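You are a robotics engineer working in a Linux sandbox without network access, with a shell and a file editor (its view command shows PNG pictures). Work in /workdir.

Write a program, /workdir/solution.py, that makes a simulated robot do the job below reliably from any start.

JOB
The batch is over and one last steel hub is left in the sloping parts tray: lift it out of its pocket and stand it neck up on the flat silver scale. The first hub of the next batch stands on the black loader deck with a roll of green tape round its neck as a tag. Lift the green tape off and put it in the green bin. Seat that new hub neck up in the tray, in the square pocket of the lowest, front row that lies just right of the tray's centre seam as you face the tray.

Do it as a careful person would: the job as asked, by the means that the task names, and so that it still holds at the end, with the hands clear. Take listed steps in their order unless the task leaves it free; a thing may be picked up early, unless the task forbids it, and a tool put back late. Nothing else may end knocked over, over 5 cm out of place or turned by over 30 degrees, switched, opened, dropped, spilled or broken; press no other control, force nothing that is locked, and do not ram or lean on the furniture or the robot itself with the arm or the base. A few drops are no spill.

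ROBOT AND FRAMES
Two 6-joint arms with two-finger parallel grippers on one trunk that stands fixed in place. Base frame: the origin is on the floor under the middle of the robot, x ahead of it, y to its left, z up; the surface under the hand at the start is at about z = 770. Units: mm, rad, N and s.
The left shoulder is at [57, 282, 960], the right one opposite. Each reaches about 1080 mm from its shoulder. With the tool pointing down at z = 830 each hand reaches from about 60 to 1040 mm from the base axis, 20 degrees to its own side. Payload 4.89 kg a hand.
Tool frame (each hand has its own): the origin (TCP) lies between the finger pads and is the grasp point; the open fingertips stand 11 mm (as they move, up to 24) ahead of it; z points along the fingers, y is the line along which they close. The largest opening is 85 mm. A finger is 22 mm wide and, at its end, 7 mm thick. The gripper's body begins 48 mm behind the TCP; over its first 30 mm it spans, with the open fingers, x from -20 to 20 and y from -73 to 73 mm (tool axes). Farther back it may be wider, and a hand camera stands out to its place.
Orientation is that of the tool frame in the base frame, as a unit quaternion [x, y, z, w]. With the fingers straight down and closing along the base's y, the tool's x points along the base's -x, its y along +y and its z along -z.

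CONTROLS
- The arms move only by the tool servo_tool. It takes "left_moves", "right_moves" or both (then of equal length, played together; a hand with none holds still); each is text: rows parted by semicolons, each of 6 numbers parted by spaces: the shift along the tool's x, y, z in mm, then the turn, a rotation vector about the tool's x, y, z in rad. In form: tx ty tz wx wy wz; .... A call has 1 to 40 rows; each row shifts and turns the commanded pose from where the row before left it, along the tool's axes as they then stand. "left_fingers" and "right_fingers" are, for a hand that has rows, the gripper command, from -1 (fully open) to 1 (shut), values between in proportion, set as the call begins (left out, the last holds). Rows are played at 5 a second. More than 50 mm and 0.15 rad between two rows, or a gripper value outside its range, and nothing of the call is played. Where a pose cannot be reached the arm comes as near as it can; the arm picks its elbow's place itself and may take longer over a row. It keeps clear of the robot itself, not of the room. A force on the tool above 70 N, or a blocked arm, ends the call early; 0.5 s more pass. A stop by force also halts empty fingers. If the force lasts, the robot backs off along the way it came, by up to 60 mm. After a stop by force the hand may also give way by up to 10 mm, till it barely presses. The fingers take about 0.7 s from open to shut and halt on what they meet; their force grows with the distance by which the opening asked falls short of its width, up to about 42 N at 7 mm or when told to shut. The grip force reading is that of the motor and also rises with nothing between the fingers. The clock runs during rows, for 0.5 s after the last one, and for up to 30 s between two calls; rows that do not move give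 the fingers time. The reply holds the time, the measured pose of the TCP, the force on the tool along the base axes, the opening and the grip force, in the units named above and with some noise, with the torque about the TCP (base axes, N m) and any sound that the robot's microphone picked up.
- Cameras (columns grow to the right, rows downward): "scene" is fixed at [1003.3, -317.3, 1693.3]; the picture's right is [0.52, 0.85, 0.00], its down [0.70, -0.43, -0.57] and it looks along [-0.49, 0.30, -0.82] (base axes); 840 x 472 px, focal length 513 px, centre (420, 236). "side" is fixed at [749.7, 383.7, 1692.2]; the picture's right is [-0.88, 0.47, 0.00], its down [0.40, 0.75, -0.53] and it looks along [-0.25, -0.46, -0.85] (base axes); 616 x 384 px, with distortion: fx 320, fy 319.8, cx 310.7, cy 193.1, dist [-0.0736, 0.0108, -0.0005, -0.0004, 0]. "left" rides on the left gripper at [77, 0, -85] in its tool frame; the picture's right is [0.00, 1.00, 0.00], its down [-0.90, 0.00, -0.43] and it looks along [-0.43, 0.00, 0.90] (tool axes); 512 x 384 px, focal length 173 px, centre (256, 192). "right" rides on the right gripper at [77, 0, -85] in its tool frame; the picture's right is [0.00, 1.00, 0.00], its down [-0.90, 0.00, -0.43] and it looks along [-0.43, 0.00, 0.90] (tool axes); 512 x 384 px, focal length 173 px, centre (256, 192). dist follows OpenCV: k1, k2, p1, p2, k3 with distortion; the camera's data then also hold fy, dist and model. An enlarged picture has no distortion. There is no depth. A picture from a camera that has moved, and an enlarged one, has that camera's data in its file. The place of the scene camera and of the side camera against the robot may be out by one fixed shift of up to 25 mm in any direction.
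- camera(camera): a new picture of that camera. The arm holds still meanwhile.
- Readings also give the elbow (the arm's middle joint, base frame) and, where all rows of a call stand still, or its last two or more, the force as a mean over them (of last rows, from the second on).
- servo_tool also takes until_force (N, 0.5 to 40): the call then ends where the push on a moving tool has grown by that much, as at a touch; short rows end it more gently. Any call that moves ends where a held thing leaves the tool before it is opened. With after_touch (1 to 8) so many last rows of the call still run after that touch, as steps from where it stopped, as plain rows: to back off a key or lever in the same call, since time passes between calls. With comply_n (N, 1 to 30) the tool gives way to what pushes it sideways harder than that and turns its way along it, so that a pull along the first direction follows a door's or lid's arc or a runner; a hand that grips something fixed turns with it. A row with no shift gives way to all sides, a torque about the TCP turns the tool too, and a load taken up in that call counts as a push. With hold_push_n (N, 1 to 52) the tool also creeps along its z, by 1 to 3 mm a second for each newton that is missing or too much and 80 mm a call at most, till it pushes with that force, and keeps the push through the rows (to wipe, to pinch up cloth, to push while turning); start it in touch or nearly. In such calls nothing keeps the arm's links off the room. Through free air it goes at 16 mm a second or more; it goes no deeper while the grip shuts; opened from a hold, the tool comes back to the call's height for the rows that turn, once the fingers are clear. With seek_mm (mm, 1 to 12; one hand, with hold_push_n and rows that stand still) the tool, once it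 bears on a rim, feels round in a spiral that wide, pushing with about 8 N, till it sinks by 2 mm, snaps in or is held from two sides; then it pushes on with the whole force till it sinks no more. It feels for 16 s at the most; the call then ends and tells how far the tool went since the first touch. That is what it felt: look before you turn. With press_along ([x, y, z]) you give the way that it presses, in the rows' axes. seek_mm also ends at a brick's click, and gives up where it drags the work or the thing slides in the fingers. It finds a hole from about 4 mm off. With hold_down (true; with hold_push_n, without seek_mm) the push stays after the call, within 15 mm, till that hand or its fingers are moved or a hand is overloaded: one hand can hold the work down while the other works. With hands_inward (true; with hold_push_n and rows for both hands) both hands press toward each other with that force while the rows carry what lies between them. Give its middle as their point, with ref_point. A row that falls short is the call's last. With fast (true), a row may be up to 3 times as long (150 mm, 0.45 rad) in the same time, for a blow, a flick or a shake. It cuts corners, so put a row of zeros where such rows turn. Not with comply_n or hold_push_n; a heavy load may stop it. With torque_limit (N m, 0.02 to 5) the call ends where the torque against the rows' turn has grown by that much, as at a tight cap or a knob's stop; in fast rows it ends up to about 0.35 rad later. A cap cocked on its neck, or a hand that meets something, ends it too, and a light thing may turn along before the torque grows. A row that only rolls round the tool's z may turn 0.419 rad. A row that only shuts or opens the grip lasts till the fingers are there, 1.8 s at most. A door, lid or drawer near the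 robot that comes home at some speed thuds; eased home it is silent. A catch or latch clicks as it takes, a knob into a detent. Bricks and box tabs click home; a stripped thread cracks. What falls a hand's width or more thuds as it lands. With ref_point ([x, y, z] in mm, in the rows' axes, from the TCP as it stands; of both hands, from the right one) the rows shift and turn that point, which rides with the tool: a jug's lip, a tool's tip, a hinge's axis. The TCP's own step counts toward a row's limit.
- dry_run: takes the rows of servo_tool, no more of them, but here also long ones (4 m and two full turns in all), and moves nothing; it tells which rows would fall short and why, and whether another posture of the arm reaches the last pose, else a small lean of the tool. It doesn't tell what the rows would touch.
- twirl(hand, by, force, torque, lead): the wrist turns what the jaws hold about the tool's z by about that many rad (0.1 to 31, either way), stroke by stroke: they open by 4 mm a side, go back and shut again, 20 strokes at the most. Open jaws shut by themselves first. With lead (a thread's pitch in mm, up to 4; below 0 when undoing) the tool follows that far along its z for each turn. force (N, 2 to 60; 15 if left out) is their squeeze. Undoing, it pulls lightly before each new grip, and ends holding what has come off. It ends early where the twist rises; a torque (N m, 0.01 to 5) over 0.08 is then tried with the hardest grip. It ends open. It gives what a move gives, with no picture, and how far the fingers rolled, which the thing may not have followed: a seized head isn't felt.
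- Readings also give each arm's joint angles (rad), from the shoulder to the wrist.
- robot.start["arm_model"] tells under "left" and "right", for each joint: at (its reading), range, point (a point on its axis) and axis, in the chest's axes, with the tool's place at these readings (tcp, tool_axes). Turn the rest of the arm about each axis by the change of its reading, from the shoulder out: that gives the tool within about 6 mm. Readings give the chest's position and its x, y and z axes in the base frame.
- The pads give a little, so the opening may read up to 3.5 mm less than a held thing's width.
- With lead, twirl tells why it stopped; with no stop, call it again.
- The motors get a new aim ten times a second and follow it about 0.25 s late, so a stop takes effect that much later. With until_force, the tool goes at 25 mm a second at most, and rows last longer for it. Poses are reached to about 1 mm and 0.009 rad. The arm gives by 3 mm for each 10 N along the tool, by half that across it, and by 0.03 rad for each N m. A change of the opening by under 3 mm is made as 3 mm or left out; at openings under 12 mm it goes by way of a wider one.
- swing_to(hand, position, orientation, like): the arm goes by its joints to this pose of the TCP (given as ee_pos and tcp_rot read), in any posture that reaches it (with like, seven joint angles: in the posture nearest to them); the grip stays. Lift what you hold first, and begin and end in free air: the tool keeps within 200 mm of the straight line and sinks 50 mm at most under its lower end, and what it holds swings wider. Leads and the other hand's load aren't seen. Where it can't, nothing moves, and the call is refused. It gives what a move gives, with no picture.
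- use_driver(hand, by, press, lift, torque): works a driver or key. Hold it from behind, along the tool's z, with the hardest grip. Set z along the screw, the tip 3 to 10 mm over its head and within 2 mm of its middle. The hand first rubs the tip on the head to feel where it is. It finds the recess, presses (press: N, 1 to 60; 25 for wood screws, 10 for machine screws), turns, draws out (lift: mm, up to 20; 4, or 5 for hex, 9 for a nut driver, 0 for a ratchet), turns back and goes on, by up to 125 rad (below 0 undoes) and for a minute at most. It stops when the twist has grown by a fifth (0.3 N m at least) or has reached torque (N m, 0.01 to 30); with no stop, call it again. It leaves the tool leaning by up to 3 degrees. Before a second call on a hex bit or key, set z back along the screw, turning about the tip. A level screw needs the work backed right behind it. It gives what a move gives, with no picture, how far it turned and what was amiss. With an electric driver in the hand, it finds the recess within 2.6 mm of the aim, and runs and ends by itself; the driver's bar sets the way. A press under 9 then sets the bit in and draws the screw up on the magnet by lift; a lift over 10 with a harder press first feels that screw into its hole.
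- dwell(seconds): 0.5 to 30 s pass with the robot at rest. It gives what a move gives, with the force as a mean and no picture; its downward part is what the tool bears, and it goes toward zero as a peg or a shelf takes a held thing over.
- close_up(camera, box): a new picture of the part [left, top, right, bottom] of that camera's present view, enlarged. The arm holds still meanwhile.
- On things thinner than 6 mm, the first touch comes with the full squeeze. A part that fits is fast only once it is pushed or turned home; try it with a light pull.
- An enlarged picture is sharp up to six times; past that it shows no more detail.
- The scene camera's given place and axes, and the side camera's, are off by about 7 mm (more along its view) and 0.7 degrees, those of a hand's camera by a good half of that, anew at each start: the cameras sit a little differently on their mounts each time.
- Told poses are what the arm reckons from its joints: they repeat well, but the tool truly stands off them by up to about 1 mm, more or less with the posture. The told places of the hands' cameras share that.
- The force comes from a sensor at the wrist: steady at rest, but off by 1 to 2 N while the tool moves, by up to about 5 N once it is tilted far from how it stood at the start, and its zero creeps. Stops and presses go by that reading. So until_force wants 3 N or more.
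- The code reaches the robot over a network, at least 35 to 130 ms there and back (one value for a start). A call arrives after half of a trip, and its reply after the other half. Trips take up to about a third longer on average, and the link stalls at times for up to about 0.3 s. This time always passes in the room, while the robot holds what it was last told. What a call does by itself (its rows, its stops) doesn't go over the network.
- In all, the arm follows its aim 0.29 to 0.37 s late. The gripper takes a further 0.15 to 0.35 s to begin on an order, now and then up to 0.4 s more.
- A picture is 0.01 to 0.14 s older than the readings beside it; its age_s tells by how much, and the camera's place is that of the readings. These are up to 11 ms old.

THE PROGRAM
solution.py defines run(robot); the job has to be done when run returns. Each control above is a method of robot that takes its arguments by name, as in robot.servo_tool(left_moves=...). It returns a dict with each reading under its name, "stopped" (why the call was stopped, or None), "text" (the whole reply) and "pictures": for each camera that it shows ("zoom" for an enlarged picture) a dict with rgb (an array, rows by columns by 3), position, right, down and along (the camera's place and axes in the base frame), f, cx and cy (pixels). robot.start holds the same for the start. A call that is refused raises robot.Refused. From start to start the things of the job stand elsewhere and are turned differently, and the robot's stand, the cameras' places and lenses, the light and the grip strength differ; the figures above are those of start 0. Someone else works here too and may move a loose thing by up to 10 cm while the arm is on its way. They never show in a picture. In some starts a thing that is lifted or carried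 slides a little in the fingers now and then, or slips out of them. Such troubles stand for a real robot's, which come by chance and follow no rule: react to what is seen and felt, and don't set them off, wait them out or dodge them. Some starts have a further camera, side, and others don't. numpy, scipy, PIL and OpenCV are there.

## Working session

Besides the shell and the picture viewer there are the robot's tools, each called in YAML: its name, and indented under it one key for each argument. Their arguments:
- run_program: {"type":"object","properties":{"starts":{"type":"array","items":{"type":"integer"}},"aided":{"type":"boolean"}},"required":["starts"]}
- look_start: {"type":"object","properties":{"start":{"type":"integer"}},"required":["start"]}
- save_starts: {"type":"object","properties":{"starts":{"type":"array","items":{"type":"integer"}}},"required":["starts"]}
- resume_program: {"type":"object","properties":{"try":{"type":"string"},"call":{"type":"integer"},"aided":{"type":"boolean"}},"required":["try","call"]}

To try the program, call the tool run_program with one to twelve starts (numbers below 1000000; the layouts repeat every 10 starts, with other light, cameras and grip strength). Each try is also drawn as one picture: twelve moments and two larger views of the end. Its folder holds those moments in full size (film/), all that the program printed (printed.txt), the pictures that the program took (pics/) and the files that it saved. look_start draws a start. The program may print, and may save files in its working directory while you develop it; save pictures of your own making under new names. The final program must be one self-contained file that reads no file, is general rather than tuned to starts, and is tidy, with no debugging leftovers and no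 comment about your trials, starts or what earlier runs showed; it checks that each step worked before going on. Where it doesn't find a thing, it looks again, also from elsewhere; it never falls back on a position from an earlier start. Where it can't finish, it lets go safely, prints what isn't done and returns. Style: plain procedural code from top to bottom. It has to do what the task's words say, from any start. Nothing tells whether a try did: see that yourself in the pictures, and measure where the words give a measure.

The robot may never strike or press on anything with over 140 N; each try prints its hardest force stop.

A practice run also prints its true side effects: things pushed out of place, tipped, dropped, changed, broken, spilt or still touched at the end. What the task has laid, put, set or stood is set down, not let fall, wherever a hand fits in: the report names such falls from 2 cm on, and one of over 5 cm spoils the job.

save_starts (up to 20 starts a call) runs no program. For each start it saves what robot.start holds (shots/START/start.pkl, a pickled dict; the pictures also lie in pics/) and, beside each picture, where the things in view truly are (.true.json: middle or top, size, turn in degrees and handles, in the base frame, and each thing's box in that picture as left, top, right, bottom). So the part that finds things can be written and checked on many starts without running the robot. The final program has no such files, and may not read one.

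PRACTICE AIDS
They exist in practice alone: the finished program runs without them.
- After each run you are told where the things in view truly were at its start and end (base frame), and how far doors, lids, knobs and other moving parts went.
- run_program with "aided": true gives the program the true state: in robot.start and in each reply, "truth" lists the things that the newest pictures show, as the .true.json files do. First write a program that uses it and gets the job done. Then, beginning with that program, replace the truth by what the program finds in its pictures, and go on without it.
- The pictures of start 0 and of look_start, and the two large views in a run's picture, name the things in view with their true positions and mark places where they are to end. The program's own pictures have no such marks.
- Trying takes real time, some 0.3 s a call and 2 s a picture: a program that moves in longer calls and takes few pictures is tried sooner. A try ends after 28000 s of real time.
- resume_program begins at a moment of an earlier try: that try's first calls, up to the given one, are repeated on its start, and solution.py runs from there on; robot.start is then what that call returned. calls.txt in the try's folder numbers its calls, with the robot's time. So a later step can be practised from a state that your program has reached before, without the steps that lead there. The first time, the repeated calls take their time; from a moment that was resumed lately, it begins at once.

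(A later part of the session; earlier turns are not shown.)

```bash
cd /workdir && cat src/d_round.py src/e_flat.py
```

```text
# ---------------------------------------------------------------- hubs and tape

def ring(axis, count):
    """Unit vectors spread evenly round the axis."""
    u, v = across(axis)
    turns = np.linspace(0, 2 * np.pi, count, endpoint=False)[:, None]
    return np.cos(turns) * u + np.sin(turns) * v


def outline(shape, at, axis, eye):
    """Points and tangents of the edges of a round thing that can be seen from the eye."""
    points, tangents = [], []
    for radius, height in shape["creases"]:
        spokes = ring(axis, int(radius * 2))
        points.append(at + height * axis + radius * spokes)
        tangents.append(np.cross(axis, spokes))
    aside = (eye - at) - ((eye - at) @ axis) * axis
    distance, towards = np.linalg.norm(aside), unit(aside)
    for (radius, low), (other, high) in zip(shape["profile"][:-1], shape["profile"][1:]):
        if radius == other and distance > radius + 10:
            lean = radius / distance
            heights = np.arange(low + 1.5, high - 1, 2.0)[:, None]
            for side in (-1, 1):
                out = lean * towards + side * np.sqrt(1 - lean ** 2) * np.cross(axis, towards)
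                points.append(at + radius * out + heights * axis)
                tangents.append(np.tile(axis, (len(heights), 1)))
    points, tangents = np.concatenate(points), np.concatenate(tangents)
    path = (points - at)[:, None] + unit(eye - points)[:, None] * (np.arange(1, 26) ** 1.4)[:, None]
    height = path @ axis
    radius = np.sqrt(np.maximum((path ** 2).sum(2) - height ** 2, 0))
    outer = np.interp(height, shape["profile"][:, 1], shape["profile"][:, 0], 0, 0)
    inner = np.where(height > shape["bore"][1], shape["bore"][0] + 0.1, 0)
    free = ~((radius < outer - 0.1) & (radius > inner)).any(1)
    return points[free], tangents[free]


def hull_points(shape, at, axis):
    return np.concatenate([at + height * axis + radius * ring(axis, 24) for radius, height in shape["profile"]])


def fit_round(shape, views, at, axis, locked=(), reaches=(5, 4, 3, 2, 1.5, 1.2, 1)):
    """Draw the thing's edges onto those in the pictures.

    locked holds motions (shift, turn) that the thing cannot make. Returns the thing: its middle,
    its axis and the share of its edges that the pictures bear out.
    """
    hits = np.zeros(0)
    for reach in reaches:
        rows, misses, weights = [], [], []
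        for view in views:
            points, tangents = outline(shape, at, axis, view["at"])
            seen = in_sight(view, project(view, points))
            points, tangents = points[seen], tangents[seen]
            if len(points) < 30:
                continue
            pixels, normals, offsets, slopes = edge_search(view, points, tangents, reach)
            nearness = np.exp(-(offsets / offsets[-1]) ** 2)
            offset, height = best_peak(offsets, np.abs(slopes), nearness * slopes ** 2 / (slopes ** 2 + 0.04 ** 2))
            marks = pixels + offset[:, None] * normals
            plane = unit(np.cross(rays(view, marks), rays(view, marks + normals[:, ::-1] * [1, -1])))
            rows.append(np.c_[plane, np.cross(points - at, plane) / 30])
            misses.append(((view["at"] - points) * plane).sum(1))
            weights.append(height ** 2 / (height ** 2 + 0.03 ** 2))
        if not rows:
            return {"at": at, "axis": axis, "score": 0.0}
        rows, misses, weights = (np.concatenate(part) for part in (rows, misses, weights))
        stiffness = 0.3 * np.eye(6) + sum(1e4 * np.outer(motion, motion) for motion in locked)
        step = np.zeros(6)
        for _ in range(4):
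            hits = weights / (1 + ((rows @ step - misses) / (0.4 * reach)) ** 2)
            step = np.linalg.solve(rows.T @ (rows * hits[:, None]) + stiffness, rows.T @ (hits * misses))
        at, axis = at + step[:3], Rotation.from_rotvec(step[3:] / 30).apply(axis)
    return {"at": at, "axis": axis, "score": float(hits.mean())}


def settle(shape, views, guesses):
    """The best fit from several guesses (middle, axis), tried again with the axis leant all round."""
    def fit(at, axis, other):
        no_turn = [np.r_[0, 0, 0, side] for side in across(other)]
        shifted = fit_round(shape, views, at + shape["face"] * (axis - other), other, no_turn, (5, 3))
        return fit_round(shape, views, shifted["at"], other, (), (4, 3, 2, 1.5, 1.2, 1))

    best = best_of([fit(at, axis, axis) for at, axis in guesses]
                   + [fit(at, axis, UP) for at, axis in guesses if 3 < angle(axis, UP) < 40])
    if best["score"] < 0.25:
        return best
    leant = [unit(best["axis"] + lean * spoke) for lean in (0.12, 0.25) for spoke in ring(best["axis"], 5)]
    return best_of([best] + [fit(best["at"], best["axis"], other) for other in leant])


def best_of(fits):
    return max(fits, key=lambda fit: fit["score"])


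def templates(shape):
    """Axes spread over all directions, and the thing's edges as seen along z for each of them."""
    if "templates" not in shape:
        k = np.arange(1000) + 0.5
        z = 1 - 2 * k / len(k)
        axes = np.c_[np.sqrt(1 - z * z) * np.cos(2.39996 * k), np.sqrt(1 - z * z) * np.sin(2.39996 * k), z]
        camera = {"at": np.array([0.0, 0.0, -260.0]), "R": np.eye(3), "f": 260 / CELL,
                  "centre": np.full(2, PATCH // 2)}
        bank = lil_matrix((len(axes), BINS * PATCH * PATCH), dtype=np.float32)
        for index, axis in enumerate(axes):
            points, tangents = outline(shape, np.zeros(3), axis, camera["at"])
            pixels = project(camera, points)
            x, y = (project(camera, points + tangents) - pixels).T
            slant = np.rint(np.arctan2(x, -y) / np.pi * BINS).astype(int) % BINS
            col, row = np.rint(pixels).astype(int).clip(0, PATCH - 1).T
            cells = np.unique((slant * PATCH + row) * PATCH + col)
            bank[index, cells] = 1 / len(cells)
        shape["templates"] = axes, bank.tocsr()
    return shape["templates"]


def match_round(shape, view, spot):
    """Rough poses (strength, middle, axis) of the thing within a tile round the spot."""
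    distance = np.linalg.norm(spot - view["at"])
    ahead = unit(spot - view["at"])
    size = 2 * (PATCH + int(TILE / CELL))
    camera = {"at": view["at"], "R": np.stack([*across(ahead), ahead], 1), "f": 2 * distance / CELL,
              "centre": np.full(2, size // 2 - 1)}
    pixels = project(view, view["at"] + distance * rays(camera, np.stack(np.meshgrid(*[np.arange(size)] * 2), -1)))
    seen = in_sight(view, pixels)
    if not seen[PATCH:-PATCH, PATCH:-PATCH].any():
        return []
    gy, gx = np.gradient(cv2.GaussianBlur(np.log(sample(view["grey"], pixels) + 25), (0, 0), 0.5))
    steep = np.hypot(gx, gy)
    slants = np.arctan2(gy, gx) - np.arange(BINS)[:, None, None] * np.pi / BINS
    edges = steep ** 2 / (steep ** 2 + 0.03 ** 2) * np.maximum(np.cos(2 * slants), 0)
    edges = np.where(cv2.erode(seen.astype(np.uint8), np.ones((3, 3))), edges, 0.3)
    edges = maximum_filter(edges.astype(np.float32), (1, 3, 3))[:, ::2, ::2]
    windows = np.lib.stride_tricks.sliding_window_view(edges, (PATCH, PATCH), (1, 2))
    axes, bank = templates(shape)
    axes = axes @ camera["R"].T
    if shape is TAPE:
        axes = axes * np.where(axes[:, 2:] < 0, -1, 1)
    strengths = (bank @ windows.transpose(0, 3, 4, 1, 2).reshape(bank.shape[1], -1)).reshape(-1, *windows.shape[1:3])
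    best = strengths.max(0)
    return [(float(best[row, col]), view["at"] + distance * rays(camera, 2 * (np.array([col, row]) + PATCH // 2)),
             axes[strengths[:, row, col].argmax()])
            for row, col in np.argwhere(best == maximum_filter(best, 7))]


def rough_poses(shape, view, spots):
    """The likeliest rough poses (middle, axis) round these spots, best first and well apart."""
    poses = []
    for strength, at, axis in sorted((match for spot in spots for match in match_round(shape, view, spot)),
                                     key=lambda match: -match[0]):
        if strength > 0.55 and all(np.linalg.norm(at - other) > 12 for other, _ in poses):
            poses.append((at, axis))
    return poses


# ---------------------------------------------------------------- scale, bin and coloured things

def tint(view, channel):
    """How surely each pixel is red (channel 0) or green (channel 1), from 0 to 1."""
    rgb = cv2.GaussianBlur(view["rgb"].astype(np.float32), (0, 0), 0.7)
    lead = rgb[..., channel] - np.delete(rgb, channel, 2).max(2)
    return ((lead / (rgb[..., channel] + 12) - (0.3, 0.06)[channel]) / 0.08).clip(0, 1)


def from_above(view, image, middle, half, step):
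    """The image redrawn on a level square round the middle: places, values and what is in sight."""
    places = square_grid(middle, half, step)
    pixels = project(view, places)
    return places, sample(image, pixels), in_sight(view, pixels)


def find_box(shape, view, near, half):
    """The scale or the bin within half (mm) of a place at the height of its top, or None."""
    step = 4.0
    places, match, seen = from_above(view, tint(view, 1), near, half + 160, step)
    if seen.sum() < 500:
        return None
    if shape is SCALE:
        shade = np.log(sample(view["grey"], project(view, places)) + 10)
        match = ((shade - np.percentile(shade[seen], 25) - 0.3) / 0.4).clip(0, 1) * (1 - match)
    field = np.float32((2 * match - 1) * seen)
    grid = square_grid(np.zeros(3), 40 * step, step)
    best = (0.0, None, None)
    for yaw in range(-90, 90, 3):
        axes = turn(UP, yaw)
        beyond = (np.abs(grid @ axes[:, :2]) - shape["size"] / 2).max(2)
        band = np.float32(np.clip(-beyond / step, -1, 1) * np.clip((14 - np.abs(beyond)) / step, 0, 1))
        band = np.where(band > 0, band / band[band > 0].sum(), -band / band[band < 0].sum()) / 2
        fit = cv2.matchTemplate(field, band, cv2.TM_CCORR)
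        row, col = np.unravel_index(fit.argmax(), fit.shape)
        if fit[row, col] > best[0]:
            best = (fit[row, col], {"at": places[row + 40, col + 40], "R": axes, "yaw": yaw},
                    (np.abs(band) * seen[row:row + 81, col:col + 81]).sum())
    fit, box, share = best
    if fit < 0.38 or fit < 0.58 * share:
        return None
    return dict(box, goal=pan_middle(view, box) if shape is SCALE else box["at"])


def pan_middle(view, scale):
    """The middle of the scale's pan, which lies away from the end with the dark tare key."""
    darkness = []
    for end in (1, -1):
        _, shade, seen = from_above(view, view["grey"], scale["at"] + end * scale["R"] @ TARE_KEY, 16, 2.0)
        darkness.append(np.log(np.percentile(shade, 90) / (np.percentile(shade, 10) + 1)) if seen.all() else 0)
    if max(darkness) < 0.3:
        return scale["at"]
    return scale["at"] + np.sign(darkness[0] - darkness[1]) * scale["R"] @ PAN_MIDDLE


def patches(view, channel, near, half, least, most):
    """Middles of the compact red (0) or green (1) patches that are least to most mm long."""
    places, strength, seen = from_above(view, tint(view, channel), near, half, 3.0)
    mask = cv2.morphologyEx(np.uint8((strength > 0.9) & seen), cv2.MORPH_CLOSE, np.ones((3, 3)))
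    count, labels, boxes, _ = cv2.connectedComponentsWithStats(mask)
    return [places[labels == k].mean(0) for k in range(1, count)
            if least < 3 * boxes[k, 2:4].max() < most and boxes[k, 4] > 0.3 * boxes[k, 2:4].max() ** 2]


def wears_green(view, at, axis):
    """True if the picture is green where a roll of tape in this pose would be."""
    pixels = project(view, at + 25 * ring(axis, 24))
    seen = in_sight(view, pixels)
    return bool(seen.any() and sample(tint(view, 1), pixels)[seen].mean() > 0.45)
```

```bash
cd /workdir && cat src/f_move.py src/g_look.py
```

```text
# ---------------------------------------------------------------- room to move

def ground(cell, points, margin=0.0, without=()):
    """Height of the highest known thing under each point, or within the margin of it."""
    tray, flat = cell["tray"], np.asarray(points)[..., :2]
    plate = tray["at"][2] - (flat - tray["at"][:2]) @ tray["R"][:2, 2] / tray["R"][2, 2]
    local = (np.concatenate([flat, plate[..., None]], -1) - tray["at"]) @ tray["R"]
    outside = np.hypot(local[..., 0] + TRAY_FRONT - TRAY_RADIUS, local[..., 1]) - TRAY_RADIUS - margin
    height = np.select([outside < 0, outside < 26], [plate, cell["deck"] + 9], cell["deck"])
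    for name, thing in cell["things"].items():
        if name in without:
            continue
        offset, top = flat - thing["at"][:2], thing["at"][2]
        if name in ("scale", "bin"):
            beyond = (np.abs(offset @ thing["R"][:2, :2]) - SHAPES[name]["size"] / 2).max(-1)
            under = (beyond < margin) & ((beyond > -6 - margin) | (name == "scale"))
        else:
            under, top = np.linalg.norm(offset, axis=-1) < thing.get("radius", 38) + margin, top + HUB_HALF
        height = np.where(under, np.maximum(height, top), height)
    return height


def on_ground(cell, points, height=0.0):
    """The places at this height over the deck, the scale or the tray."""
    floor = ground(cell, points, without=[name for name in cell["things"] if name != "scale"])
    return np.concatenate([np.asarray(points)[..., :2], floor[..., None] + height], -1)


def hand_points(opening):
    """Points all through the gripper, its camera and the wrist, in the tool frame."""
    boxes = hand_boxes(opening) + [((-42, 42), (-50, 50), (-150, -80)), ((42, 97), (-22, 22), (-115, -75)),
                                   ((-60, 60), (-60, 60), (-250, -150))]
    return np.concatenate([list(product(*[np.linspace(a, b, 2 + int(abs(b - a) / 11)) for a, b in box]))
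                           for box in boxes])


def is_clear(cell, place, axes, openings, without):
    """True if the hand touches nothing in this pose, at any of these openings."""
    points = place + np.concatenate([hand_points(opening) for opening in openings]) @ axes.T
    return bool((points[:, 2] > ground(cell, points, 3, without) + 1.5).all()
                and np.abs(points[:, 1] - cell["tray"]["at"][1] + 90).max() < 560)


def tool_axes(along, roll):
    """The tool's axes when it points along this direction, rolled by so many degrees."""
    return swing(-UP, along) @ turn(UP, roll) @ DOWN


def leaning_out(degrees):
    return turn([0, 1, 0], -degrees) @ -UP


def between(start, end, step):
    """Poses from one pose to another. The turn never winds the wrist past its half turn."""
    spins = [Rotation.from_matrix(axes @ DOWN).as_rotvec() for _, axes in (start, end)]
    count = int(max(np.linalg.norm(end[0] - start[0]) / step, np.linalg.norm(spins[1] - spins[0]) / 0.14)) + 1
    return [(start[0] + (end[0] - start[0]) * share,
             Rotation.from_rotvec(spins[0] + (spins[1] - spins[0]) * share).as_matrix() @ DOWN)
            for share in np.arange(1, count + 1) / count]


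def route(cell, start, end, body, gap, step, without=()):
    """Poses from start to end that keep the body (points in the tool frame) a gap over everything."""
    path = [start] + between(start, end, step)
    places = np.array([place for place, _ in path])
    offsets = np.array([body @ axes.T for _, axes in path])
    needed = (ground(cell, places[:, None] + offsets, step / 2, without) - offsets[..., 2]).max(1) + gap
    needed = np.maximum(needed, places[:, 2].min())
    needed[[0, -1]] = np.maximum(needed[[0, -1]], places[[0, -1], 2])
    places[:, 2] = (needed - 0.8 * np.linalg.norm(places[:, None, :2] - places[:, :2], axis=2)).max(1)
    corners = [start] + [(place, axes) for place, (_, axes) in zip(places, path)] + [end]
    return [pose for a, b in zip(corners, corners[1:]) if np.linalg.norm(a[0] - b[0]) + np.abs(a[1] - b[1]).sum() > 0.01
            for pose in between(a, b, min(1.5 * step, 48))] or [end]


# ---------------------------------------------------------------- the arms

def tool_pose(cell, hand):
    now = cell["now"]
    return np.array(now[hand + "_ee_pos"], float), Rotation.from_quat(now[hand + "_tcp_rot"]).as_matrix()


def opening_of(cell, hand):
    return cell["now"][hand + "_gripper_width"]


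def other_hand(hand):
    return "right" if hand == "left" else "left"


def nearer_hand(place):
    return "left" if place[1] > -100 else "right"


def as_rows(start, path):
    rows = [np.r_[axes.T @ (to_place - place), Rotation.from_matrix(axes.T @ to_axes).as_rotvec()]
            for (place, axes), (to_place, to_axes) in zip([start] + path, path)]
    return "; ".join(" ".join(f"{value:.4f}" for value in row) for row in rows)


def in_reach(cell, hand, path):
    thinned = path[::-(len(path) // 30 + 1)][::-1]
    reply = cell["robot"].dry_run(**{hand + "_moves": as_rows(tool_pose(cell, hand), thinned)})
    return "fall short" not in reply["text"]


def play(cell, hand, path, **options):
    """Run the hand along the poses. Returns True if a touch that was asked for ended the move."""
    path = path + path[-1:] * 2
    for first in range(0, len(path), 40):
        rows = as_rows(tool_pose(cell, hand), path[first:first + 40])
        cell["now"] = cell["robot"].servo_tool(**{hand + "_moves": rows}, **options)
        stopped = cell["now"]["stopped"]
        note_load(cell, hand)
        if stopped and "as much as was asked" in stopped:
            return True
        if stopped:
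            raise Mishap(f"the {hand} arm was stopped ({stopped})")
    return False


def note_load(cell, hand):
    """Keep track of where a held thing is, and notice if it has left the fingers."""
    load = cell["load"]
    if load and load["hand"] == hand:
        place, axes = tool_pose(cell, hand)
        cell["things"][load["name"]] = {"at": place + axes @ load["at"], "axis": axes @ load["axis"]}
        if opening_of(cell, hand) < load["width"] - 8 or "left the tool" in (cell["now"]["stopped"] or ""):
            cell["things"][load["name"]]["at"] = on_ground(cell, place, SHAPES[load["name"]]["heights"][0])
            cell["load"] = None
            raise Mishap(f"the {load['name']} slipped out of the fingers")


def move(cell, hand, place, axes, step=20.0, **options):
    """Go straight to the pose."""
    return play(cell, hand, between(tool_pose(cell, hand), (place, axes), step), **options)


def fingers(cell, hand, opening):
    cell["now"] = cell["robot"].servo_tool(**{hand + "_moves": "; ".join(["0 0 0 0 0 0"] * 3),
                                              hand + "_fingers": float(np.clip(1 - opening / 42.5, -1, 1))})


def park(cell, hand):
    start = tool_pose(cell, hand)
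    if np.linalg.norm(start[0] - PARKED[hand]) > 20:
        raised = (np.r_[start[0][:2], max(start[0][2], PARKED[hand][2] - 110)], start[1])
        play(cell, hand, between(start, raised, 45) + between(raised, (PARKED[hand], DOWN), 45))


def travel(cell, hand, goals, onward=()):
    """Take the empty hand to the first of the goal poses that is in reach. Returns that pose, or None.

    onward holds a shift for each goal that the hand must be able to make from there.
    """
    park(cell, other_hand(hand))
    for goal, shift in zip(goals, onward or [np.zeros(3)] * len(goals)):
        path = route(cell, tool_pose(cell, hand), goal, hand_points(85)[::7], 85, 32, SHAPES.keys() - {"bin", "scale"})
        if in_reach(cell, hand, path + [(goal[0] + shift, goal[1])]):
            play(cell, hand, path)
            return goal
    return None


# ---------------------------------------------------------------- looking

def hand_camera(cell, hand):
    """The hand's camera in the tool frame, from the readings and the picture of the start."""
    view, (place, axes) = as_view(cell["now"]["pictures"][hand]), tool_pose(cell, hand)
    return dict(view, at=(view["at"] - place) @ axes, R=axes.T @ view["R"])


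def picture(cell, hand, spot=None, half=0.0):
    """A new picture from the hand: all of it, or enlarged to half (mm) on each side of the spot."""
    place, axes = tool_pose(cell, hand)
    if spot is None:
        shot = cell["robot"].camera(camera=hand)["pictures"][hand]
    else:
        camera, local = cell["cameras"][hand], (spot - place) @ axes
        size = np.array(camera["hidden"].shape[::-1])
        span = np.clip(half * camera["f"] / max((local - camera["at"]) @ camera["R"][:, 2], 50), 40, size[1] / 2)
        span = span * size / size[1]
        middle = np.clip(project(camera, local), span, size - span)
        box = [int(edge) for edge in np.r_[middle - span, middle + span]]
        shot = cell["robot"].close_up(camera=hand, box=box)["pictures"]["zoom"]
    view = dict(as_view(shot, cell["mounts"].get(hand, np.zeros(6))), hand=hand)
    hide_hand(view, place, axes, opening_of(cell, hand))
    return view


def aim(cell, hand, spot, distance, attitudes, aside=0.0):
    """Put the hand's camera at a distance from the spot, in the first attitude (lean, roll) in reach."""
    sight = unit([-0.18, aside, 1]) * distance + cell["cameras"][hand]["at"]
    turned = [tool_axes(leaning_out(lean), roll) for lean, roll in attitudes]
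    return travel(cell, hand, [(spot - axes @ sight, axes) for axes in turned]) is not None


def look_down(cell, hand, spot, distance, aside=0.0):
    lean = 15 if on_ground(cell, spot)[2] > cell["deck"] + 30 else 0
    return aim(cell, hand, spot, distance, [(lean, 0), (25, 0), (25, 60), (25, -60), (40, 0)], aside)


def sight_tray(cell):
    """A rough frame of the tray from the fixed cameras or, failing that, from the hands."""
    for name in ("scene", "side"):
        if name in cell["robot"].start["pictures"]:
            tray = find_tray(as_view(cell["robot"].camera(camera=name)["pictures"][name]))
            if tray:
                return tray
    for hand, (lean, inward) in product(PARKED, ((25, 0.3), (35, 0.1), (15, 0.5), (30, 0.7))):
        park(cell, other_hand(hand))
        move(cell, hand, PARKED[hand] * [1.3, inward, 1], tool_axes(leaning_out(lean), 0), 45)
        tray = find_tray(picture(cell, hand))
        if tray:
            return tray
    raise Mishap("the tray is not to be seen")


def measure_tray(cell):
    """Measure the tray's frame and the hand cameras' mounts from close pictures of the pockets."""
    tray, cell["mounts"] = sight_tray(cell), {}
    views = []
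    for hand, lean, roll, aside in (("left", 15, 90, 0), ("left", 25, 0, 0), ("left", 15, -80, 0),
                                    ("right", 25, 40, -100), ("right", 30, 0, -140)):
        cell["tray"], cell["deck"] = tray, tray["at"][2] - TRAY_OVER_DECK
        spot = from_tray(tray, [35, aside, 0])
        if not aim(cell, hand, spot, 250, [(lean, roll), (lean + 10, roll), (lean + 20, roll)]):
            continue
        if not views:
            tray = find_tray(picture(cell, hand)) or tray
        views.append(picture(cell, hand, spot, 160))
    if {view["hand"] for view in views} != set(PARKED):
        raise Mishap("the tray is out of reach")
    tray, mounts, misfit = calibrate(tray, views)
    log("tray", tray["at"], misfit, mounts)
    if misfit > 0.4:
        raise Mishap("the tray's pockets could not be measured")
    cell["tray"], cell["deck"], cell["mounts"] = tray, tray["at"][2] - TRAY_OVER_DECK, mounts


def survey(cell):
    """Measure the tray, and note roughly what stands where on the deck."""
    for hand in PARKED:
        park(cell, hand)
    overviews = [picture(cell, hand) for hand in PARKED]
    measure_tray(cell)
    things = cell["things"]
    middle = np.r_[cell["tray"]["at"][:2] - [260, 90], cell["deck"]]
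    for view in overviews:
        view = remount(view, cell["mounts"][view["hand"]])
        for name in ("scale", "bin"):
            box = find_box(SHAPES[name], view, middle + SHAPES[name]["height"] * UP, 520)
            if box and nearer_hand(box["at"]) == view["hand"]:
                things[name] = box
        for at in patches(view, 1, middle + 48 * UP, 520, 45, 110):
            if "tape" not in things and on_ground(cell, at)[2] == cell["deck"]:
                things["tape"], things["new hub"] = {"at": at, "axis": UP}, {"at": at - 10 * UP, "axis": UP}
        for at in patches(view, 0, middle + 17 * UP, 520, 15, 60):
            if on_ground(cell, at)[2] == cell["deck"]:
                things[f"small thing {len(things)}"] = {"at": at - 17 * UP, "radius": 25}
    log("survey", {name: thing["at"] for name, thing in things.items()})


def lookouts(cell, near):
    """Places to look at in a search: the likely one, then the deck and the tray's front from there on."""
    spots = [cell["tray"]["at"] + [x, y, 0] for x, y in product((-370, -160, 50), (-540, -270, 0, 270))]
    spots += [cell["tray"]["at"] + [220, y, 0] for y in (-150, 150)]
    return [on_ground(cell, spot) for spot in [near] + sorted(spots, key=lambda spot: np.linalg.norm(spot - near))]


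def locate_box(cell, name):
    """Find the scale or the bin from straight above."""
    shape, things = SHAPES[name], cell["things"]
    near = things[name]["at"] if name in things else cell["tray"]["at"] - [300, 0, 0]
    things.pop(name, None)
    for spot in lookouts(cell, near):
        spot = np.r_[spot[:2], cell["deck"] + shape["height"]]
        for _ in range(3):
            hand = nearer_hand(spot)
            if not look_down(cell, hand, spot, 300):
                break
            view = picture(cell, hand)
            box = find_box(shape, view, spot, 300)
            if box and np.linalg.norm(box["at"] - spot) < 110:
                things[name] = box
                log(name, box["at"], box["yaw"], box["goal"])
                return
            hints = [box["at"]] if box else patches(view, 1, spot, 400, 120, 450) if shape is BIN else []
            if not hints:
                break
            spot = hints[0]
    raise Mishap(f"the {name} is not to be found")


def could_be(cell, name, view, at, axis):
    """False if what is seen there is the other hub, or has the wrong colour."""
    if name == "tape":
        return wears_green(view, at, axis)
    other = cell["things"].get("new hub" if name == "old hub" else "old hub")
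    if other and np.linalg.norm(np.cross(other["at"] - at, unit(at - view["at"]))) < 30:
        return False
    return name == "new hub" or not wears_green(view, at + 10 * axis, axis)


def candidates(cell, name, view, spot, half):
    """Rough poses of the hub or the tape within half (mm) of the spot, best first."""
    shape, grid = SHAPES[name], square_grid(spot, half - TILE / 2, TILE).reshape(-1, 3)
    tiles = np.concatenate([on_ground(cell, grid, height) for height in shape["heights"]] + [[spot]])
    return [pose for pose in rough_poses(shape, view, tiles)[:10] if could_be(cell, name, view, *pose)]


def inspect(cell, name, hand, spot):
    """Measure the hub or the tape near the spot in two close pictures. Returns it, or None."""
    views, poses = [], []
    for aside in (-0.4, 0.4):
        if not look_down(cell, hand, spot, 235, aside):
            return None
        views.append(picture(cell, hand, spot, 90))
        poses.append(candidates(cell, name, views[-1], spot, TILE)[:2])
        if not any(poses):
            return None
    guesses = poses[0] + poses[1]
    if all(poses):
        # One picture leaves the distance open; it is where the two lines of sight cross.
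        lines = unit([found[0][0] - view["at"] for found, view in zip(poses, views)])
        off_line = [np.eye(3) - np.outer(line, line) for line in lines]
        crossing = np.linalg.solve(sum(off_line), sum(off @ view["at"] for off, view in zip(off_line, views)))
        guesses += [(crossing, found[0][1]) for found in poses]
    thing = settle(SHAPES[name], views, guesses)
    log("inspect", name, hand, thing)
    if thing["score"] > SHAPES[name]["least score"] and could_be(cell, name, views[1], thing["at"], thing["axis"]):
        return thing
    return None


def search(cell, name, near):
    """Look over the deck and the tray for a hub or the tape. Returns it, or None."""
    for spot in lookouts(cell, near):
        if not look_down(cell, nearer_hand(spot), spot, 340):
            continue
        view = picture(cell, nearer_hand(spot), spot, 175)
        fits = [settle(SHAPES[name], [view], [pose]) for pose in candidates(cell, name, view, spot, 3.5 * TILE)[:4]]
        log("lookout", name, spot, [(fit["at"], round(fit["score"], 2)) for fit in fits])
        for fit in sorted(fits, key=lambda fit: -fit["score"])[:2]:
            if fit["score"] > SHAPES[name]["least score"] - 0.08:
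                thing = inspect(cell, name, nearer_hand(fit["at"]), fit["at"])
                if thing:
                    return thing
    return None


def locate(cell, name, hand):
    """Find a hub or the tape where it was last, or else by a search from there on."""
    known = cell["things"].get(name)
    thing = known and inspect(cell, name, hand, known["at"])
    thing = thing or search(cell, name, (known or cell["tray"])["at"])
    if not thing:
        raise Mishap(f"the {name} is not to be found")
    cell["things"][name] = thing
    if name == "tape" and abs(thing["at"][2] - cell["deck"] - 46) < 8 and angle(thing["axis"], UP) < 10:
        cell["things"]["new hub"] = {"at": thing["at"] - 10 * UP, "axis": UP}
    return thing
```

```bash
cd /workdir && cat src/h_handle.py src/i_job.py src/z_log.py devlib.py; cat tests/false.py
```

```text
# ---------------------------------------------------------------- taking, carrying and setting down

def grasp(point, along, closing, width, depth, room=13):
    """The fingers on both sides of a point, their tips the depth beyond it and the room off it."""
    closing = unit(closing - (closing @ along) * along)
    return {"place": point + along * (depth - finger_reach(width)), "point": point,
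            "axes": np.stack([np.cross(closing, along), closing, along], 1),
            "width": width, "opening": min(width + 2 * room, 85)}


def grasps(name, thing):
    """Ways to take the thing, the best first."""
    at, axis = thing["at"], thing["axis"]
    tilt, towards = angle(axis, UP), unit(axis * [1, 1, 0] + [1e-6, 0, 0])
    level = np.cross(UP, towards)

    def rolled(*rolls):
        return [tool_axes(-axis, roll)[:, 1] for roll in rolls]

    def from_side(point, width, leans):
        return [grasp(point, turn(level, lean) @ -UP, side * level, width, 10) for lean in leans for side in (1, -1)]

    if name == "tape":
        if tilt > 25:
            faces = [grasp(at + 24 * UP, -UP, side * axis, 19, 8, 8) for side in (1, -1) if tilt > 70]
            return faces + from_side(at, 62, (min(tilt, 30), 0))
        return ([grasp(at, -axis, closing, 62, 5.5) for closing in rolled(0, 30, -30, 60, -60, 90, -90)]
                + [grasp(at + 22 * spoke, -axis, side * spoke, 18, 3, 5) for spoke in ring(axis, 12) for side in (1, -1)])
    # Pads that close along the slope keep a leaning hub from swinging between them.
    if tilt < 25:
        return [grasp(at + 18 * axis, -axis, closing, 32, 14) for closing in rolled(90, -90, 60, -60, 30, -30, 0)]
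    leans = sorted({min(lean, tilt) for lean in (45, 35, 25, 15, 5, -5, -15) if tilt - lean < 96}, reverse=True)
    return from_side(at + 24 * axis, 32, leans) + from_side(at - 5 * axis, 66, (0, 20, -20))


def approach(cell, name, hand):
    """Bring an open hand, this one if it can, to just short of a clear grasp. Returns hand and grasp."""
    thing = cell["things"][name]
    stack = [other for other, body in cell["things"].items()
             if other not in ("scale", "bin") and np.linalg.norm((body["at"] - thing["at"])[:2]) < 15]
    ways = [way for way in grasps(name, thing)
            if way["axes"][0, 0] < 0.7 and all(is_clear(cell, way["place"] - back * way["axes"][:, 2], way["axes"],
                                                        (way["opening"], way["width"]), stack) for back in (0, 20, 40, 60))]
    log("ways", len(ways))
    for way, taker in product(ways[:8], (hand, other_hand(hand))) if angle(thing["axis"], UP) > 25 else \
            [(way, taker) for taker in (hand, other_hand(hand)) for way in ways[:8]]:
        ahead = 60 * way["axes"][:, 2]
        if travel(cell, taker, [(way["place"] - ahead, way["axes"])], [ahead]):
            fingers(cell, taker, way["opening"])
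            return taker, way
    raise Mishap(f"no hand can get at the {name}")


def drift(cell, name, hand):
    """How far the thing stands from where it was measured, by a new picture from the hand."""
    thing, shape = cell["things"][name], SHAPES[name]
    view = picture(cell, hand, thing["at"], 60)
    sight = unit(thing["at"] - view["at"])
    locked = [np.r_[0, 0, 0, side] for side in across(thing["axis"])] + [np.r_[UP, 0, 0, 0]]
    seen = best_of([fit_round(shape, [view], thing["at"] + shift, thing["axis"], locked)
                    for shift in [np.zeros(3), *(4 * ring(UP, 4))]])
    log("drift", name, seen["at"] - thing["at"], seen["score"])
    if seen["score"] < shape["least score"] - 0.08:
        raise Mishap(f"the {name} is no longer where it was")
    return seen["at"] - thing["at"]


def weight_on(cell, hand):
    return -cell["now"].get(hand + "_mean force", cell["now"][hand + "_wrist_force"])[2]


def pick_up(cell, name, hand):
    """Take the thing and lift it clear of what it rests on."""
    hand, way = approach(cell, name, hand)
    thing, axes = cell["things"][name], way["axes"]
    shift = drift(cell, name, hand)
    if move(cell, hand, way["place"] + shift, axes, 5, until_force=8):
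        raise Mishap(f"the fingers met something on the way to the {name}")
    shift = drift(cell, name, hand)
    move(cell, hand, way["place"] + shift, axes)
    fingers(cell, hand, way["opening"])
    tare = weight_on(cell, hand)
    fingers(cell, hand, 0)
    log("closed", opening_of(cell, hand), way["width"], cell["now"][hand + "_gripper_force"])
    if abs(opening_of(cell, hand) - way["width"]) > 6:
        fingers(cell, hand, way["opening"])
        raise Mishap(f"the fingers did not close on the {name} as planned")
    place, axes = tool_pose(cell, hand)
    cell["load"] = {"name": name, "hand": hand, "width": way["width"], "opening": way["opening"],
                    "at": (thing["at"] + shift - place) @ axes, "axis": thing["axis"] @ axes}
    if name == "tape":
        lift = 58 * unit(UP + thing["axis"] * (angle(thing["axis"], UP) < 60))
    elif angle(thing["axis"], UP) < 25:
        sunk = on_ground(cell, thing["at"], HUB_HALF)[2] - thing["at"][2]
        lift = (max(sunk, 0) + CARRY_GAP) * thing["axis"]
    else:
        # High enough for the hub to swing upright under the fingers.
        rise = ground(cell, way["point"], 45, [name]) + 74 - way["point"][2]
        lift = rise * UP + 8 * thing["axis"] * [1, 1, 0]
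    if move(cell, hand, place + lift, axes, 5, until_force=25):
        raise Mishap(f"the {name} is caught on something")
    fingers(cell, hand, 0)
    weight = weight_on(cell, hand) - tare
    log("weight", weight)
    if (weight > HUB_WEIGHT / 2) != (name != "tape"):
        raise Mishap(f"the hand does not bear the weight of the {name} alone")
    check_load(cell)


def check_load(cell):
    """See how the held thing sits between the fingers now: it may have slid or swung."""
    load = cell["load"]
    shape, hand = SHAPES[load["name"]], load["hand"]
    note_load(cell, hand)
    place, axes = tool_pose(cell, hand)
    at, axis = place + axes @ load["at"], axes @ load["axis"]
    view = picture(cell, hand, at, 70)
    closing, pivot = axes[:, 1], place + 10 * axes[:, 2]
    locked = [np.r_[closing, 0, 0, 0], np.r_[0, 0, 0, np.cross(axis, closing)]]
    fits = []
    for swings, slides in (((0,), (0, 4, 8)), (range(-20, 21, 5), (0, 4, 8, 12, 17)), (range(-120, 121, 8), (0, 6, 12))):
        for degrees, slide in product(swings, slides):
            swung = turn(closing, degrees)
            fits.append(fit_round(shape, [view], pivot + swung @ (at - pivot) - slide * UP, swung @ axis, locked))
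        if best_of(fits)["score"] > 0.58:
            break
    seen = best_of(fits)
    log("load", (seen["at"] - place) @ axes, seen["axis"] @ axes, round(seen["score"], 2), len(fits), "was", load["at"])
    if seen["score"] > shape["least score"]:
        load.update(at=(seen["at"] - place) @ axes, axis=seen["axis"] @ axes)
    note_load(cell, hand)


def load_points(load):
    return hull_points(SHAPES[load["name"]], load["at"], load["axis"])


def carry(cell, at, attitudes, without=()):
    """Carry the load low over the ground till its middle is at the place, in the first attitude in reach."""
    load = cell["load"]
    hand, body = load["hand"], np.concatenate([load_points(load), hand_points(load["width"])[::7]])
    for axes in attitudes:
        path = route(cell, tool_pose(cell, hand), (at - axes @ load["at"], axes), body, CARRY_GAP - 3, 18,
                     [load["name"], *without])
        if in_reach(cell, hand, path + [(path[-1][0] + 35 * axes[:, 2], axes)]):
            play(cell, hand, path)
            return
    raise Mishap(f"the {hand} hand cannot carry the {load['name']} there")


def holding(cell, axis, rolls):
    """Attitudes of the tool that keep the load's axis in this direction."""
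    plain = [tool_axes(-axis, roll) for roll in rolls]
    return [swing(axes @ cell["load"]["axis"], axis) @ axes for axes in plain]


def lower(cell, direction, distance, force=5):
    """Let the load down till it rests. Returns how far it went, or None if it met nothing."""
    hand = cell["load"]["hand"]
    place, axes = tool_pose(cell, hand)
    touched = move(cell, hand, place + distance * direction, axes, 3, until_force=force)
    return float((tool_pose(cell, hand)[0] - place) @ direction) if touched else None


def release(cell):
    """Open the fingers and draw them back."""
    load, cell["load"] = cell["load"], None
    fingers(cell, load["hand"], load["opening"])
    place, axes = tool_pose(cell, load["hand"])
    move(cell, load["hand"], place - 60 * axes[:, 2], axes, 12)
    fingers(cell, load["hand"], 85)


def set_down(cell, floor):
    """Set the load down on what lies under it at this height, and let go."""
    place, axes = tool_pose(cell, cell["load"]["hand"])
    gap = (place + load_points(cell["load"]) @ axes.T)[:, 2].min() - floor
    went = lower(cell, -UP, gap + 14)
    log("set down", gap, went)
    if went is None:
        raise Mishap("there is nothing to set the load on")
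    release(cell)


def free_spot(cell, near):
    """The nearest place on the deck, in reach of both hands, with room all round it."""
    spots = square_grid(cell["tray"]["at"] - [250, 80, 0], 260, 10).reshape(-1, 3)
    spots = spots[np.abs(spots[:, 0] - cell["tray"]["at"][0] + 250) < 130]
    for room in (85, 65, 50):
        free = spots[ground(cell, spots, room, [cell["load"]["name"]]) == cell["deck"]]
        if len(free):
            return on_ground(cell, free[np.linalg.norm((free - near)[:, :2], axis=1).argmin()])
    raise Mishap("there is no free place on the deck")


def put_aside(cell):
    """Turn the load as near upright as the hand can, and set it on a free part of the deck."""
    load = cell["load"]
    hand = load["hand"]
    for _ in range(3):
        place, axes = tool_pose(cell, hand)
        pivot, tilt = place + 10 * axes[:, 2], angle(axes @ load["axis"], UP)
        for degrees in np.arange(min(tilt, 90), 6, -8):
            turned = turn(np.cross(axes @ load["axis"], UP), degrees) @ axes
            goal = (pivot - 10 * turned[:, 2], turned)
            if (angle(turned[:, 2], -UP) < 50 and is_clear(cell, goal[0] - 10 * UP, turned, [load["width"]], [load["name"]])
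                    and in_reach(cell, hand, between((place, axes), goal, 5))):
                move(cell, hand, *goal, 2)
                check_load(cell)
                break
        else:
            break
    place, axes = tool_pose(cell, hand)
    spot = free_spot(cell, place + axes @ load["at"])
    hang = ((load["at"] - load_points(load)) @ axes[2]).max()
    upright = tool_axes(-UP, 0)
    carry(cell, spot + (hang + CARRY_GAP) * UP, [turn(UP, yaw) @ axes for yaw in (0, 30, -30, 60, -60)])
    set_down(cell, spot[2])


def let_go(cell):
    """After a mishap: set down what is held, open the hands and lift them clear."""
    try:
        if cell["load"]:
            lower(cell, -UP, 160)
            release(cell)
    except (Mishap, cell["robot"].Refused):
        cell["load"] = None
    for hand in PARKED:
        place, axes = tool_pose(cell, hand)
        if place[2] < PARKED[hand][2] - 150 or opening_of(cell, hand) < 80:
            cell["now"] = cell["robot"].servo_tool(**{hand + "_moves": as_rows((place, axes), [
                (place - 12 * k * axes[:, 2], axes) for k in range(1, 7)])})
            fingers(cell, hand, 85)
    cell["now"] = cell["robot"].dwell(seconds=3)


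# ---------------------------------------------------------------- the job

def hover_over(cell, name, height, attitudes):
    """Carry the load to a height over the scale's pan or the bin's middle, and follow it if it has moved."""
    load, things, rise = cell["load"], cell["things"], 0
    for _ in range(6):
        box = things[name]
        carry(cell, box["goal"] + (height + rise) * UP, attitudes(box))
        view = picture(cell, load["hand"])
        hide(view, hull_points(SHAPES[load["name"]], things[load["name"]]["at"], things[load["name"]]["axis"]))
        seen = find_box(SHAPES[name], view, box["at"], 160)
        log("hover", name, seen and (seen["goal"], seen["yaw"]))
        if seen is None:
            rise += 60
            if rise > 130:
                break
            continue
        things[name] = seen
        if not rise and np.linalg.norm(seen["goal"] - box["goal"]) < 9 and angle(seen["R"][:, 0], box["R"][:, 0]) % 170 < 10:
            return
        rise = 0
    raise Mishap(f"the {name} is not where it was")


def put_on_scale(cell):
    hover_over(cell, "scale", HUB_HALF + CARRY_GAP, lambda scale: holding(cell, UP, (90, 0, -90)))
    check_load(cell)
    if angle(cell["things"]["old hub"]["axis"], UP) > 5:
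        carry(cell, cell["things"]["scale"]["goal"] + (HUB_HALF + CARRY_GAP) * UP, holding(cell, UP, (90, 0, -90)))
    set_down(cell, cell["things"]["scale"]["at"][2])


def put_in_bin(cell):
    """The hand is wider than the bin's short side, so the fingers line up with its long side."""
    load = cell["load"]
    hang = (load_points(load) - load["at"])[:, 2].max()
    hover_over(cell, "bin", hang + CARRY_GAP,
               lambda box: [tool_axes(-UP, roll) for roll in sorted((box["yaw"] - 90, box["yaw"] + 90), key=abs)])
    place, axes = tool_pose(cell, load["hand"])
    if move(cell, load["hand"], place - (BIN["height"] - 10) * UP, axes, 5, until_force=8):
        raise Mishap("the hand met something on its way into the bin")
    set_down(cell, cell["deck"] + 3)


def seat_of_pocket(cell):
    """The middle and the axis of a hub that is seated in the target pocket."""
    normal = cell["tray"]["R"][:, 2]
    return pocket_floor(cell["tray"], *TARGET_POCKET) + HUB_HALF * normal, normal


def put_in_pocket(cell):
    load, (seat, normal) = cell["load"], seat_of_pocket(cell)
    hand, rolls = load["hand"], (90, -90, 60, 30, 0)
    carry(cell, seat + (POCKET_DEPTH + CARRY_GAP) * normal, holding(cell, normal, rolls))
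    for nudge in ([0, 0, 0], [1.5, 0, 0], [-1.5, 0, 0], [0, 1.5, 0], [0, -1.5, 0]):
        check_load(cell)
        axes = tool_pose(cell, hand)[1]
        axes = swing(axes @ load["axis"], normal) @ axes
        above = seat + cell["tray"]["R"] @ nudge + (POCKET_DEPTH + 6) * normal - axes @ load["at"]
        move(cell, hand, above + 6 * normal, axes, 5)
        move(cell, hand, above, axes, 5)
        went = lower(cell, -normal, POCKET_DEPTH + 14, 8)
        log("pocket", went, cell["now"][hand + "_wrist_force"])
        if went is not None and went > POCKET_DEPTH + 2:
            release(cell)
            return
        move(cell, hand, above + 10 * normal, axes, 5)
    put_aside(cell)
    raise Mishap("the new hub would not go into its pocket")


def is_on_scale(cell, hub):
    locate_box(cell, "scale")
    off = hub["at"] - cell["things"]["scale"]["goal"] - HUB_HALF * UP
    log("on scale", off, angle(hub["axis"], UP))
    return angle(hub["axis"], UP) < 6 and np.linalg.norm(off[:2]) < 35 and abs(off[2]) < 7


def is_in_bin(cell, tape):
    locate_box(cell, "bin")
    box = cell["things"]["bin"]
    off = (tape["at"] - box["at"]) @ box["R"]
    log("in bin", off)
    return bool((np.abs(off[:2]) < BIN["size"] / 2 - 10).all()) and off[2] < -35


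def is_seated(cell, hub):
    seat, normal = seat_of_pocket(cell)
    off = (hub["at"] - seat) @ cell["tray"]["R"]
    log("seated", off, angle(hub["axis"], normal))
    return angle(hub["axis"], normal) < 3.5 and np.linalg.norm(off[:2]) < 6 and abs(off[2]) < 3


def bring(cell, name, destination, put, is_in_place, put_already=False):
    """Take the thing to its place and see that it is there, starting over after any mishap."""
    trouble = None
    for _ in range(ATTEMPTS):
        try:
            if destination and destination not in cell["things"]:
                locate_box(cell, destination)
            hand = nearer_hand(cell["things"][destination]["at"] if destination else seat_of_pocket(cell)[0])
            thing = locate(cell, name, hand)
            if put_already and is_in_place(cell, thing):
                return
            put_already = False
            pick_up(cell, name, hand)
            load = cell["load"]
            fit_to_place = name == "tape" or (angle(load["axis"], -UP) < 12 and load["at"][2] < 43)
            if load["hand"] == hand and fit_to_place:
                put(cell)
                put_already = True
            else:
                put_aside(cell)
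        except (Mishap, cell["robot"].Refused) as mishap:
            trouble, put_already = mishap, False
            print(f"Starting over with the {name}: {mishap}")
            log("MISHAP", mishap)
            let_go(cell)
    raise Mishap(trouble or f"the {name} would not stay in its place")


def run(robot):
    cell = {"robot": robot, "now": robot.start, "things": {}, "mounts": {}, "load": None}
    cell["cameras"] = {hand: hand_camera(cell, hand) for hand in PARKED}
    steps = [("stand the old hub on the scale", "old hub", "scale", put_on_scale, is_on_scale),
             ("put the tape in the bin", "tape", "bin", put_in_bin, is_in_bin),
             ("seat the new hub in its pocket", "new hub", None, put_in_pocket, is_seated)]
    left_to_do = [step[0] for step in steps]
    try:
        survey(cell)
        for words, *step in steps:
            bring(cell, *step)
            left_to_do.remove(words)
        left_to_do = [steps[0][0]]
        bring(cell, *steps[0][1:], put_already=True)
        left_to_do = []
        for hand in PARKED:
            park(cell, hand)
    except (Mishap, robot.Refused) as mishap:
        print(f"Stopped: {mishap}")
        let_go(cell)
    print("Not done: " + "; ".join(left_to_do) if left_to_do else "The job is done.")


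import pickle
np.set_printoptions(precision=2, suppress=True, linewidth=250)
_LOG = []
_CELL = {}
def log(*a):
    if not _LOG: _LOG.append(open('log.txt', 'w'))
    t = _CELL['cell']['now']['time'] if _CELL else 0
    print(('%.0f ' % t + ' '.join(str(x) for x in a)).replace('array', '').replace('np.float64', ''), file=_LOG[0], flush=True)
_picture = picture
def picture(cell, hand, spot=None, half=0.0):
    _CELL['cell'] = cell
    v = _picture(cell, hand, spot, half)
    _CELL['n'] = _CELL.get('n', 0) + 1
    small = {k: x for k, x in v.items() if k not in ('grey', 'rgb', 'hidden')}
    small.update(png=cv2.imencode('.png', v['rgb'])[1], hid=np.packbits(v['hidden']), spot=spot, half=half, time=cell['now']['time'], tool=tool_pose(cell, hand),
                 cell={k: cell.get(k) for k in ('tray', 'deck', 'things', 'load')})
    with open('views.pkl', 'ab') as f: pickle.dump(small, f)
    return v
import pickle,time,os,numpy as np,cv2
import vis
from vis import *
np.set_printoptions(precision=2,suppress=True,linewidth=200)
def mk(d,mounts={}):
    v=as_view(d['pic'],mounts.get(d['cam'],np.zeros(6))); v['hand']=d['cam']
    if d['tool'] is not None: hide_hand(v,d['tool'][0],d['tool'][1],d['width'])
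    return v
def loadrun(s):
    D=pickle.load(open(f'runs/005_start{s}/data.pkl','rb'))
    cal=[d for d in D if d['tag']=='cal']
    t=find_tray(mk(cal[2]))
    t,m,e=calibrate(t,[mk(d) for d in cal if d['zoom']])
    return D,t,m
def draw(v,th,scale=1):
    im=cv2.resize(v['rgb'],None,fx=scale,fy=scale,interpolation=cv2.INTER_CUBIC)
    p,_=outline(th['shape'],th['at'],th['axis'],v['at'])
    px=project(v,p)
    for q,ok in zip(px,in_sight(v,px)):
        q=(q+0.5)*scale-0.5
        cv2.circle(im,(int(round(q[0]*4)),int(round(q[1]*4))),4,(255,0,0) if ok else (0,0,255),-1,cv2.LINE_AA,2)
    return im
def crop(v,th,size=400,half=55):
    c=project(v,th['at']); w=half*v['f']/((th['at']-v['at'])@v['R'][:,2]); sc=size/2/w
    im=draw(v,th,sc); c=(c+.5)*sc
    return cv2.getRectSubPix(im,(size,size),(float(c[0]),float(c[1])))
def hubtruth(d,near):
    return min([t for t in d['truth'] if t['name']=='steel hub'],key=lambda t:np.linalg.norm(np.array(t['centre'])-near))
def aim(v,z):
    return on_plane(v,np.array(v['rgb'].shape[1::-1])/2,np.array([0,0,z]),UP)
def grid(ims,cols):
    while len(ims)%cols: ims.append(np.zeros_like(ims[0]))
    return np.vstack([np.hstack(ims[i:i+cols]) for i in range(0,len(ims),cols)])[...,::-1]
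def views(run):
    out=[]
    with open(f'runs/{run}/views.pkl','rb') as f:
        while True:
            try: v=pickle.load(f)
            except EOFError: break
            v['rgb']=cv2.imdecode(v['png'],1); v['hidden']=np.unpackbits(v['hid']).reshape(v['rgb'].shape[:2])>0
            v['grey']=cv2.GaussianBlur(v['rgb'].astype(np.float32).mean(2),(0,0),0.8); out.append(v)
    return out


def run(robot):
    cell = {"robot": robot, "now": robot.start, "things": {}, "mounts": {}, "load": None}
    cell["cameras"] = {hand: hand_camera(cell, hand) for hand in PARKED}
    survey(cell)
    locate_box(cell, "bin")
    t, b = cell["tray"]["at"], cell["things"]["bin"]
    spots = [t + d for d in ([-130, 210, 0], [-70, 0, 0], [0, -60, 0], [-410, 20, 0], [-355, 250, 0], [-130, -100, 0], [0, 156, 0], [-275, -140, 0])]
    spots += [b["at"] + b["R"] @ d for d in ([90, 55, 0], [-90, -55, 0])]
    for spot in spots:
        spot = on_ground(cell, spot, 30)
        for aside in (-0.4, 0.4):
            if look_down(cell, nearer_hand(spot), spot, 235, aside):
                picture(cell, nearer_hand(spot), spot, 90)
```

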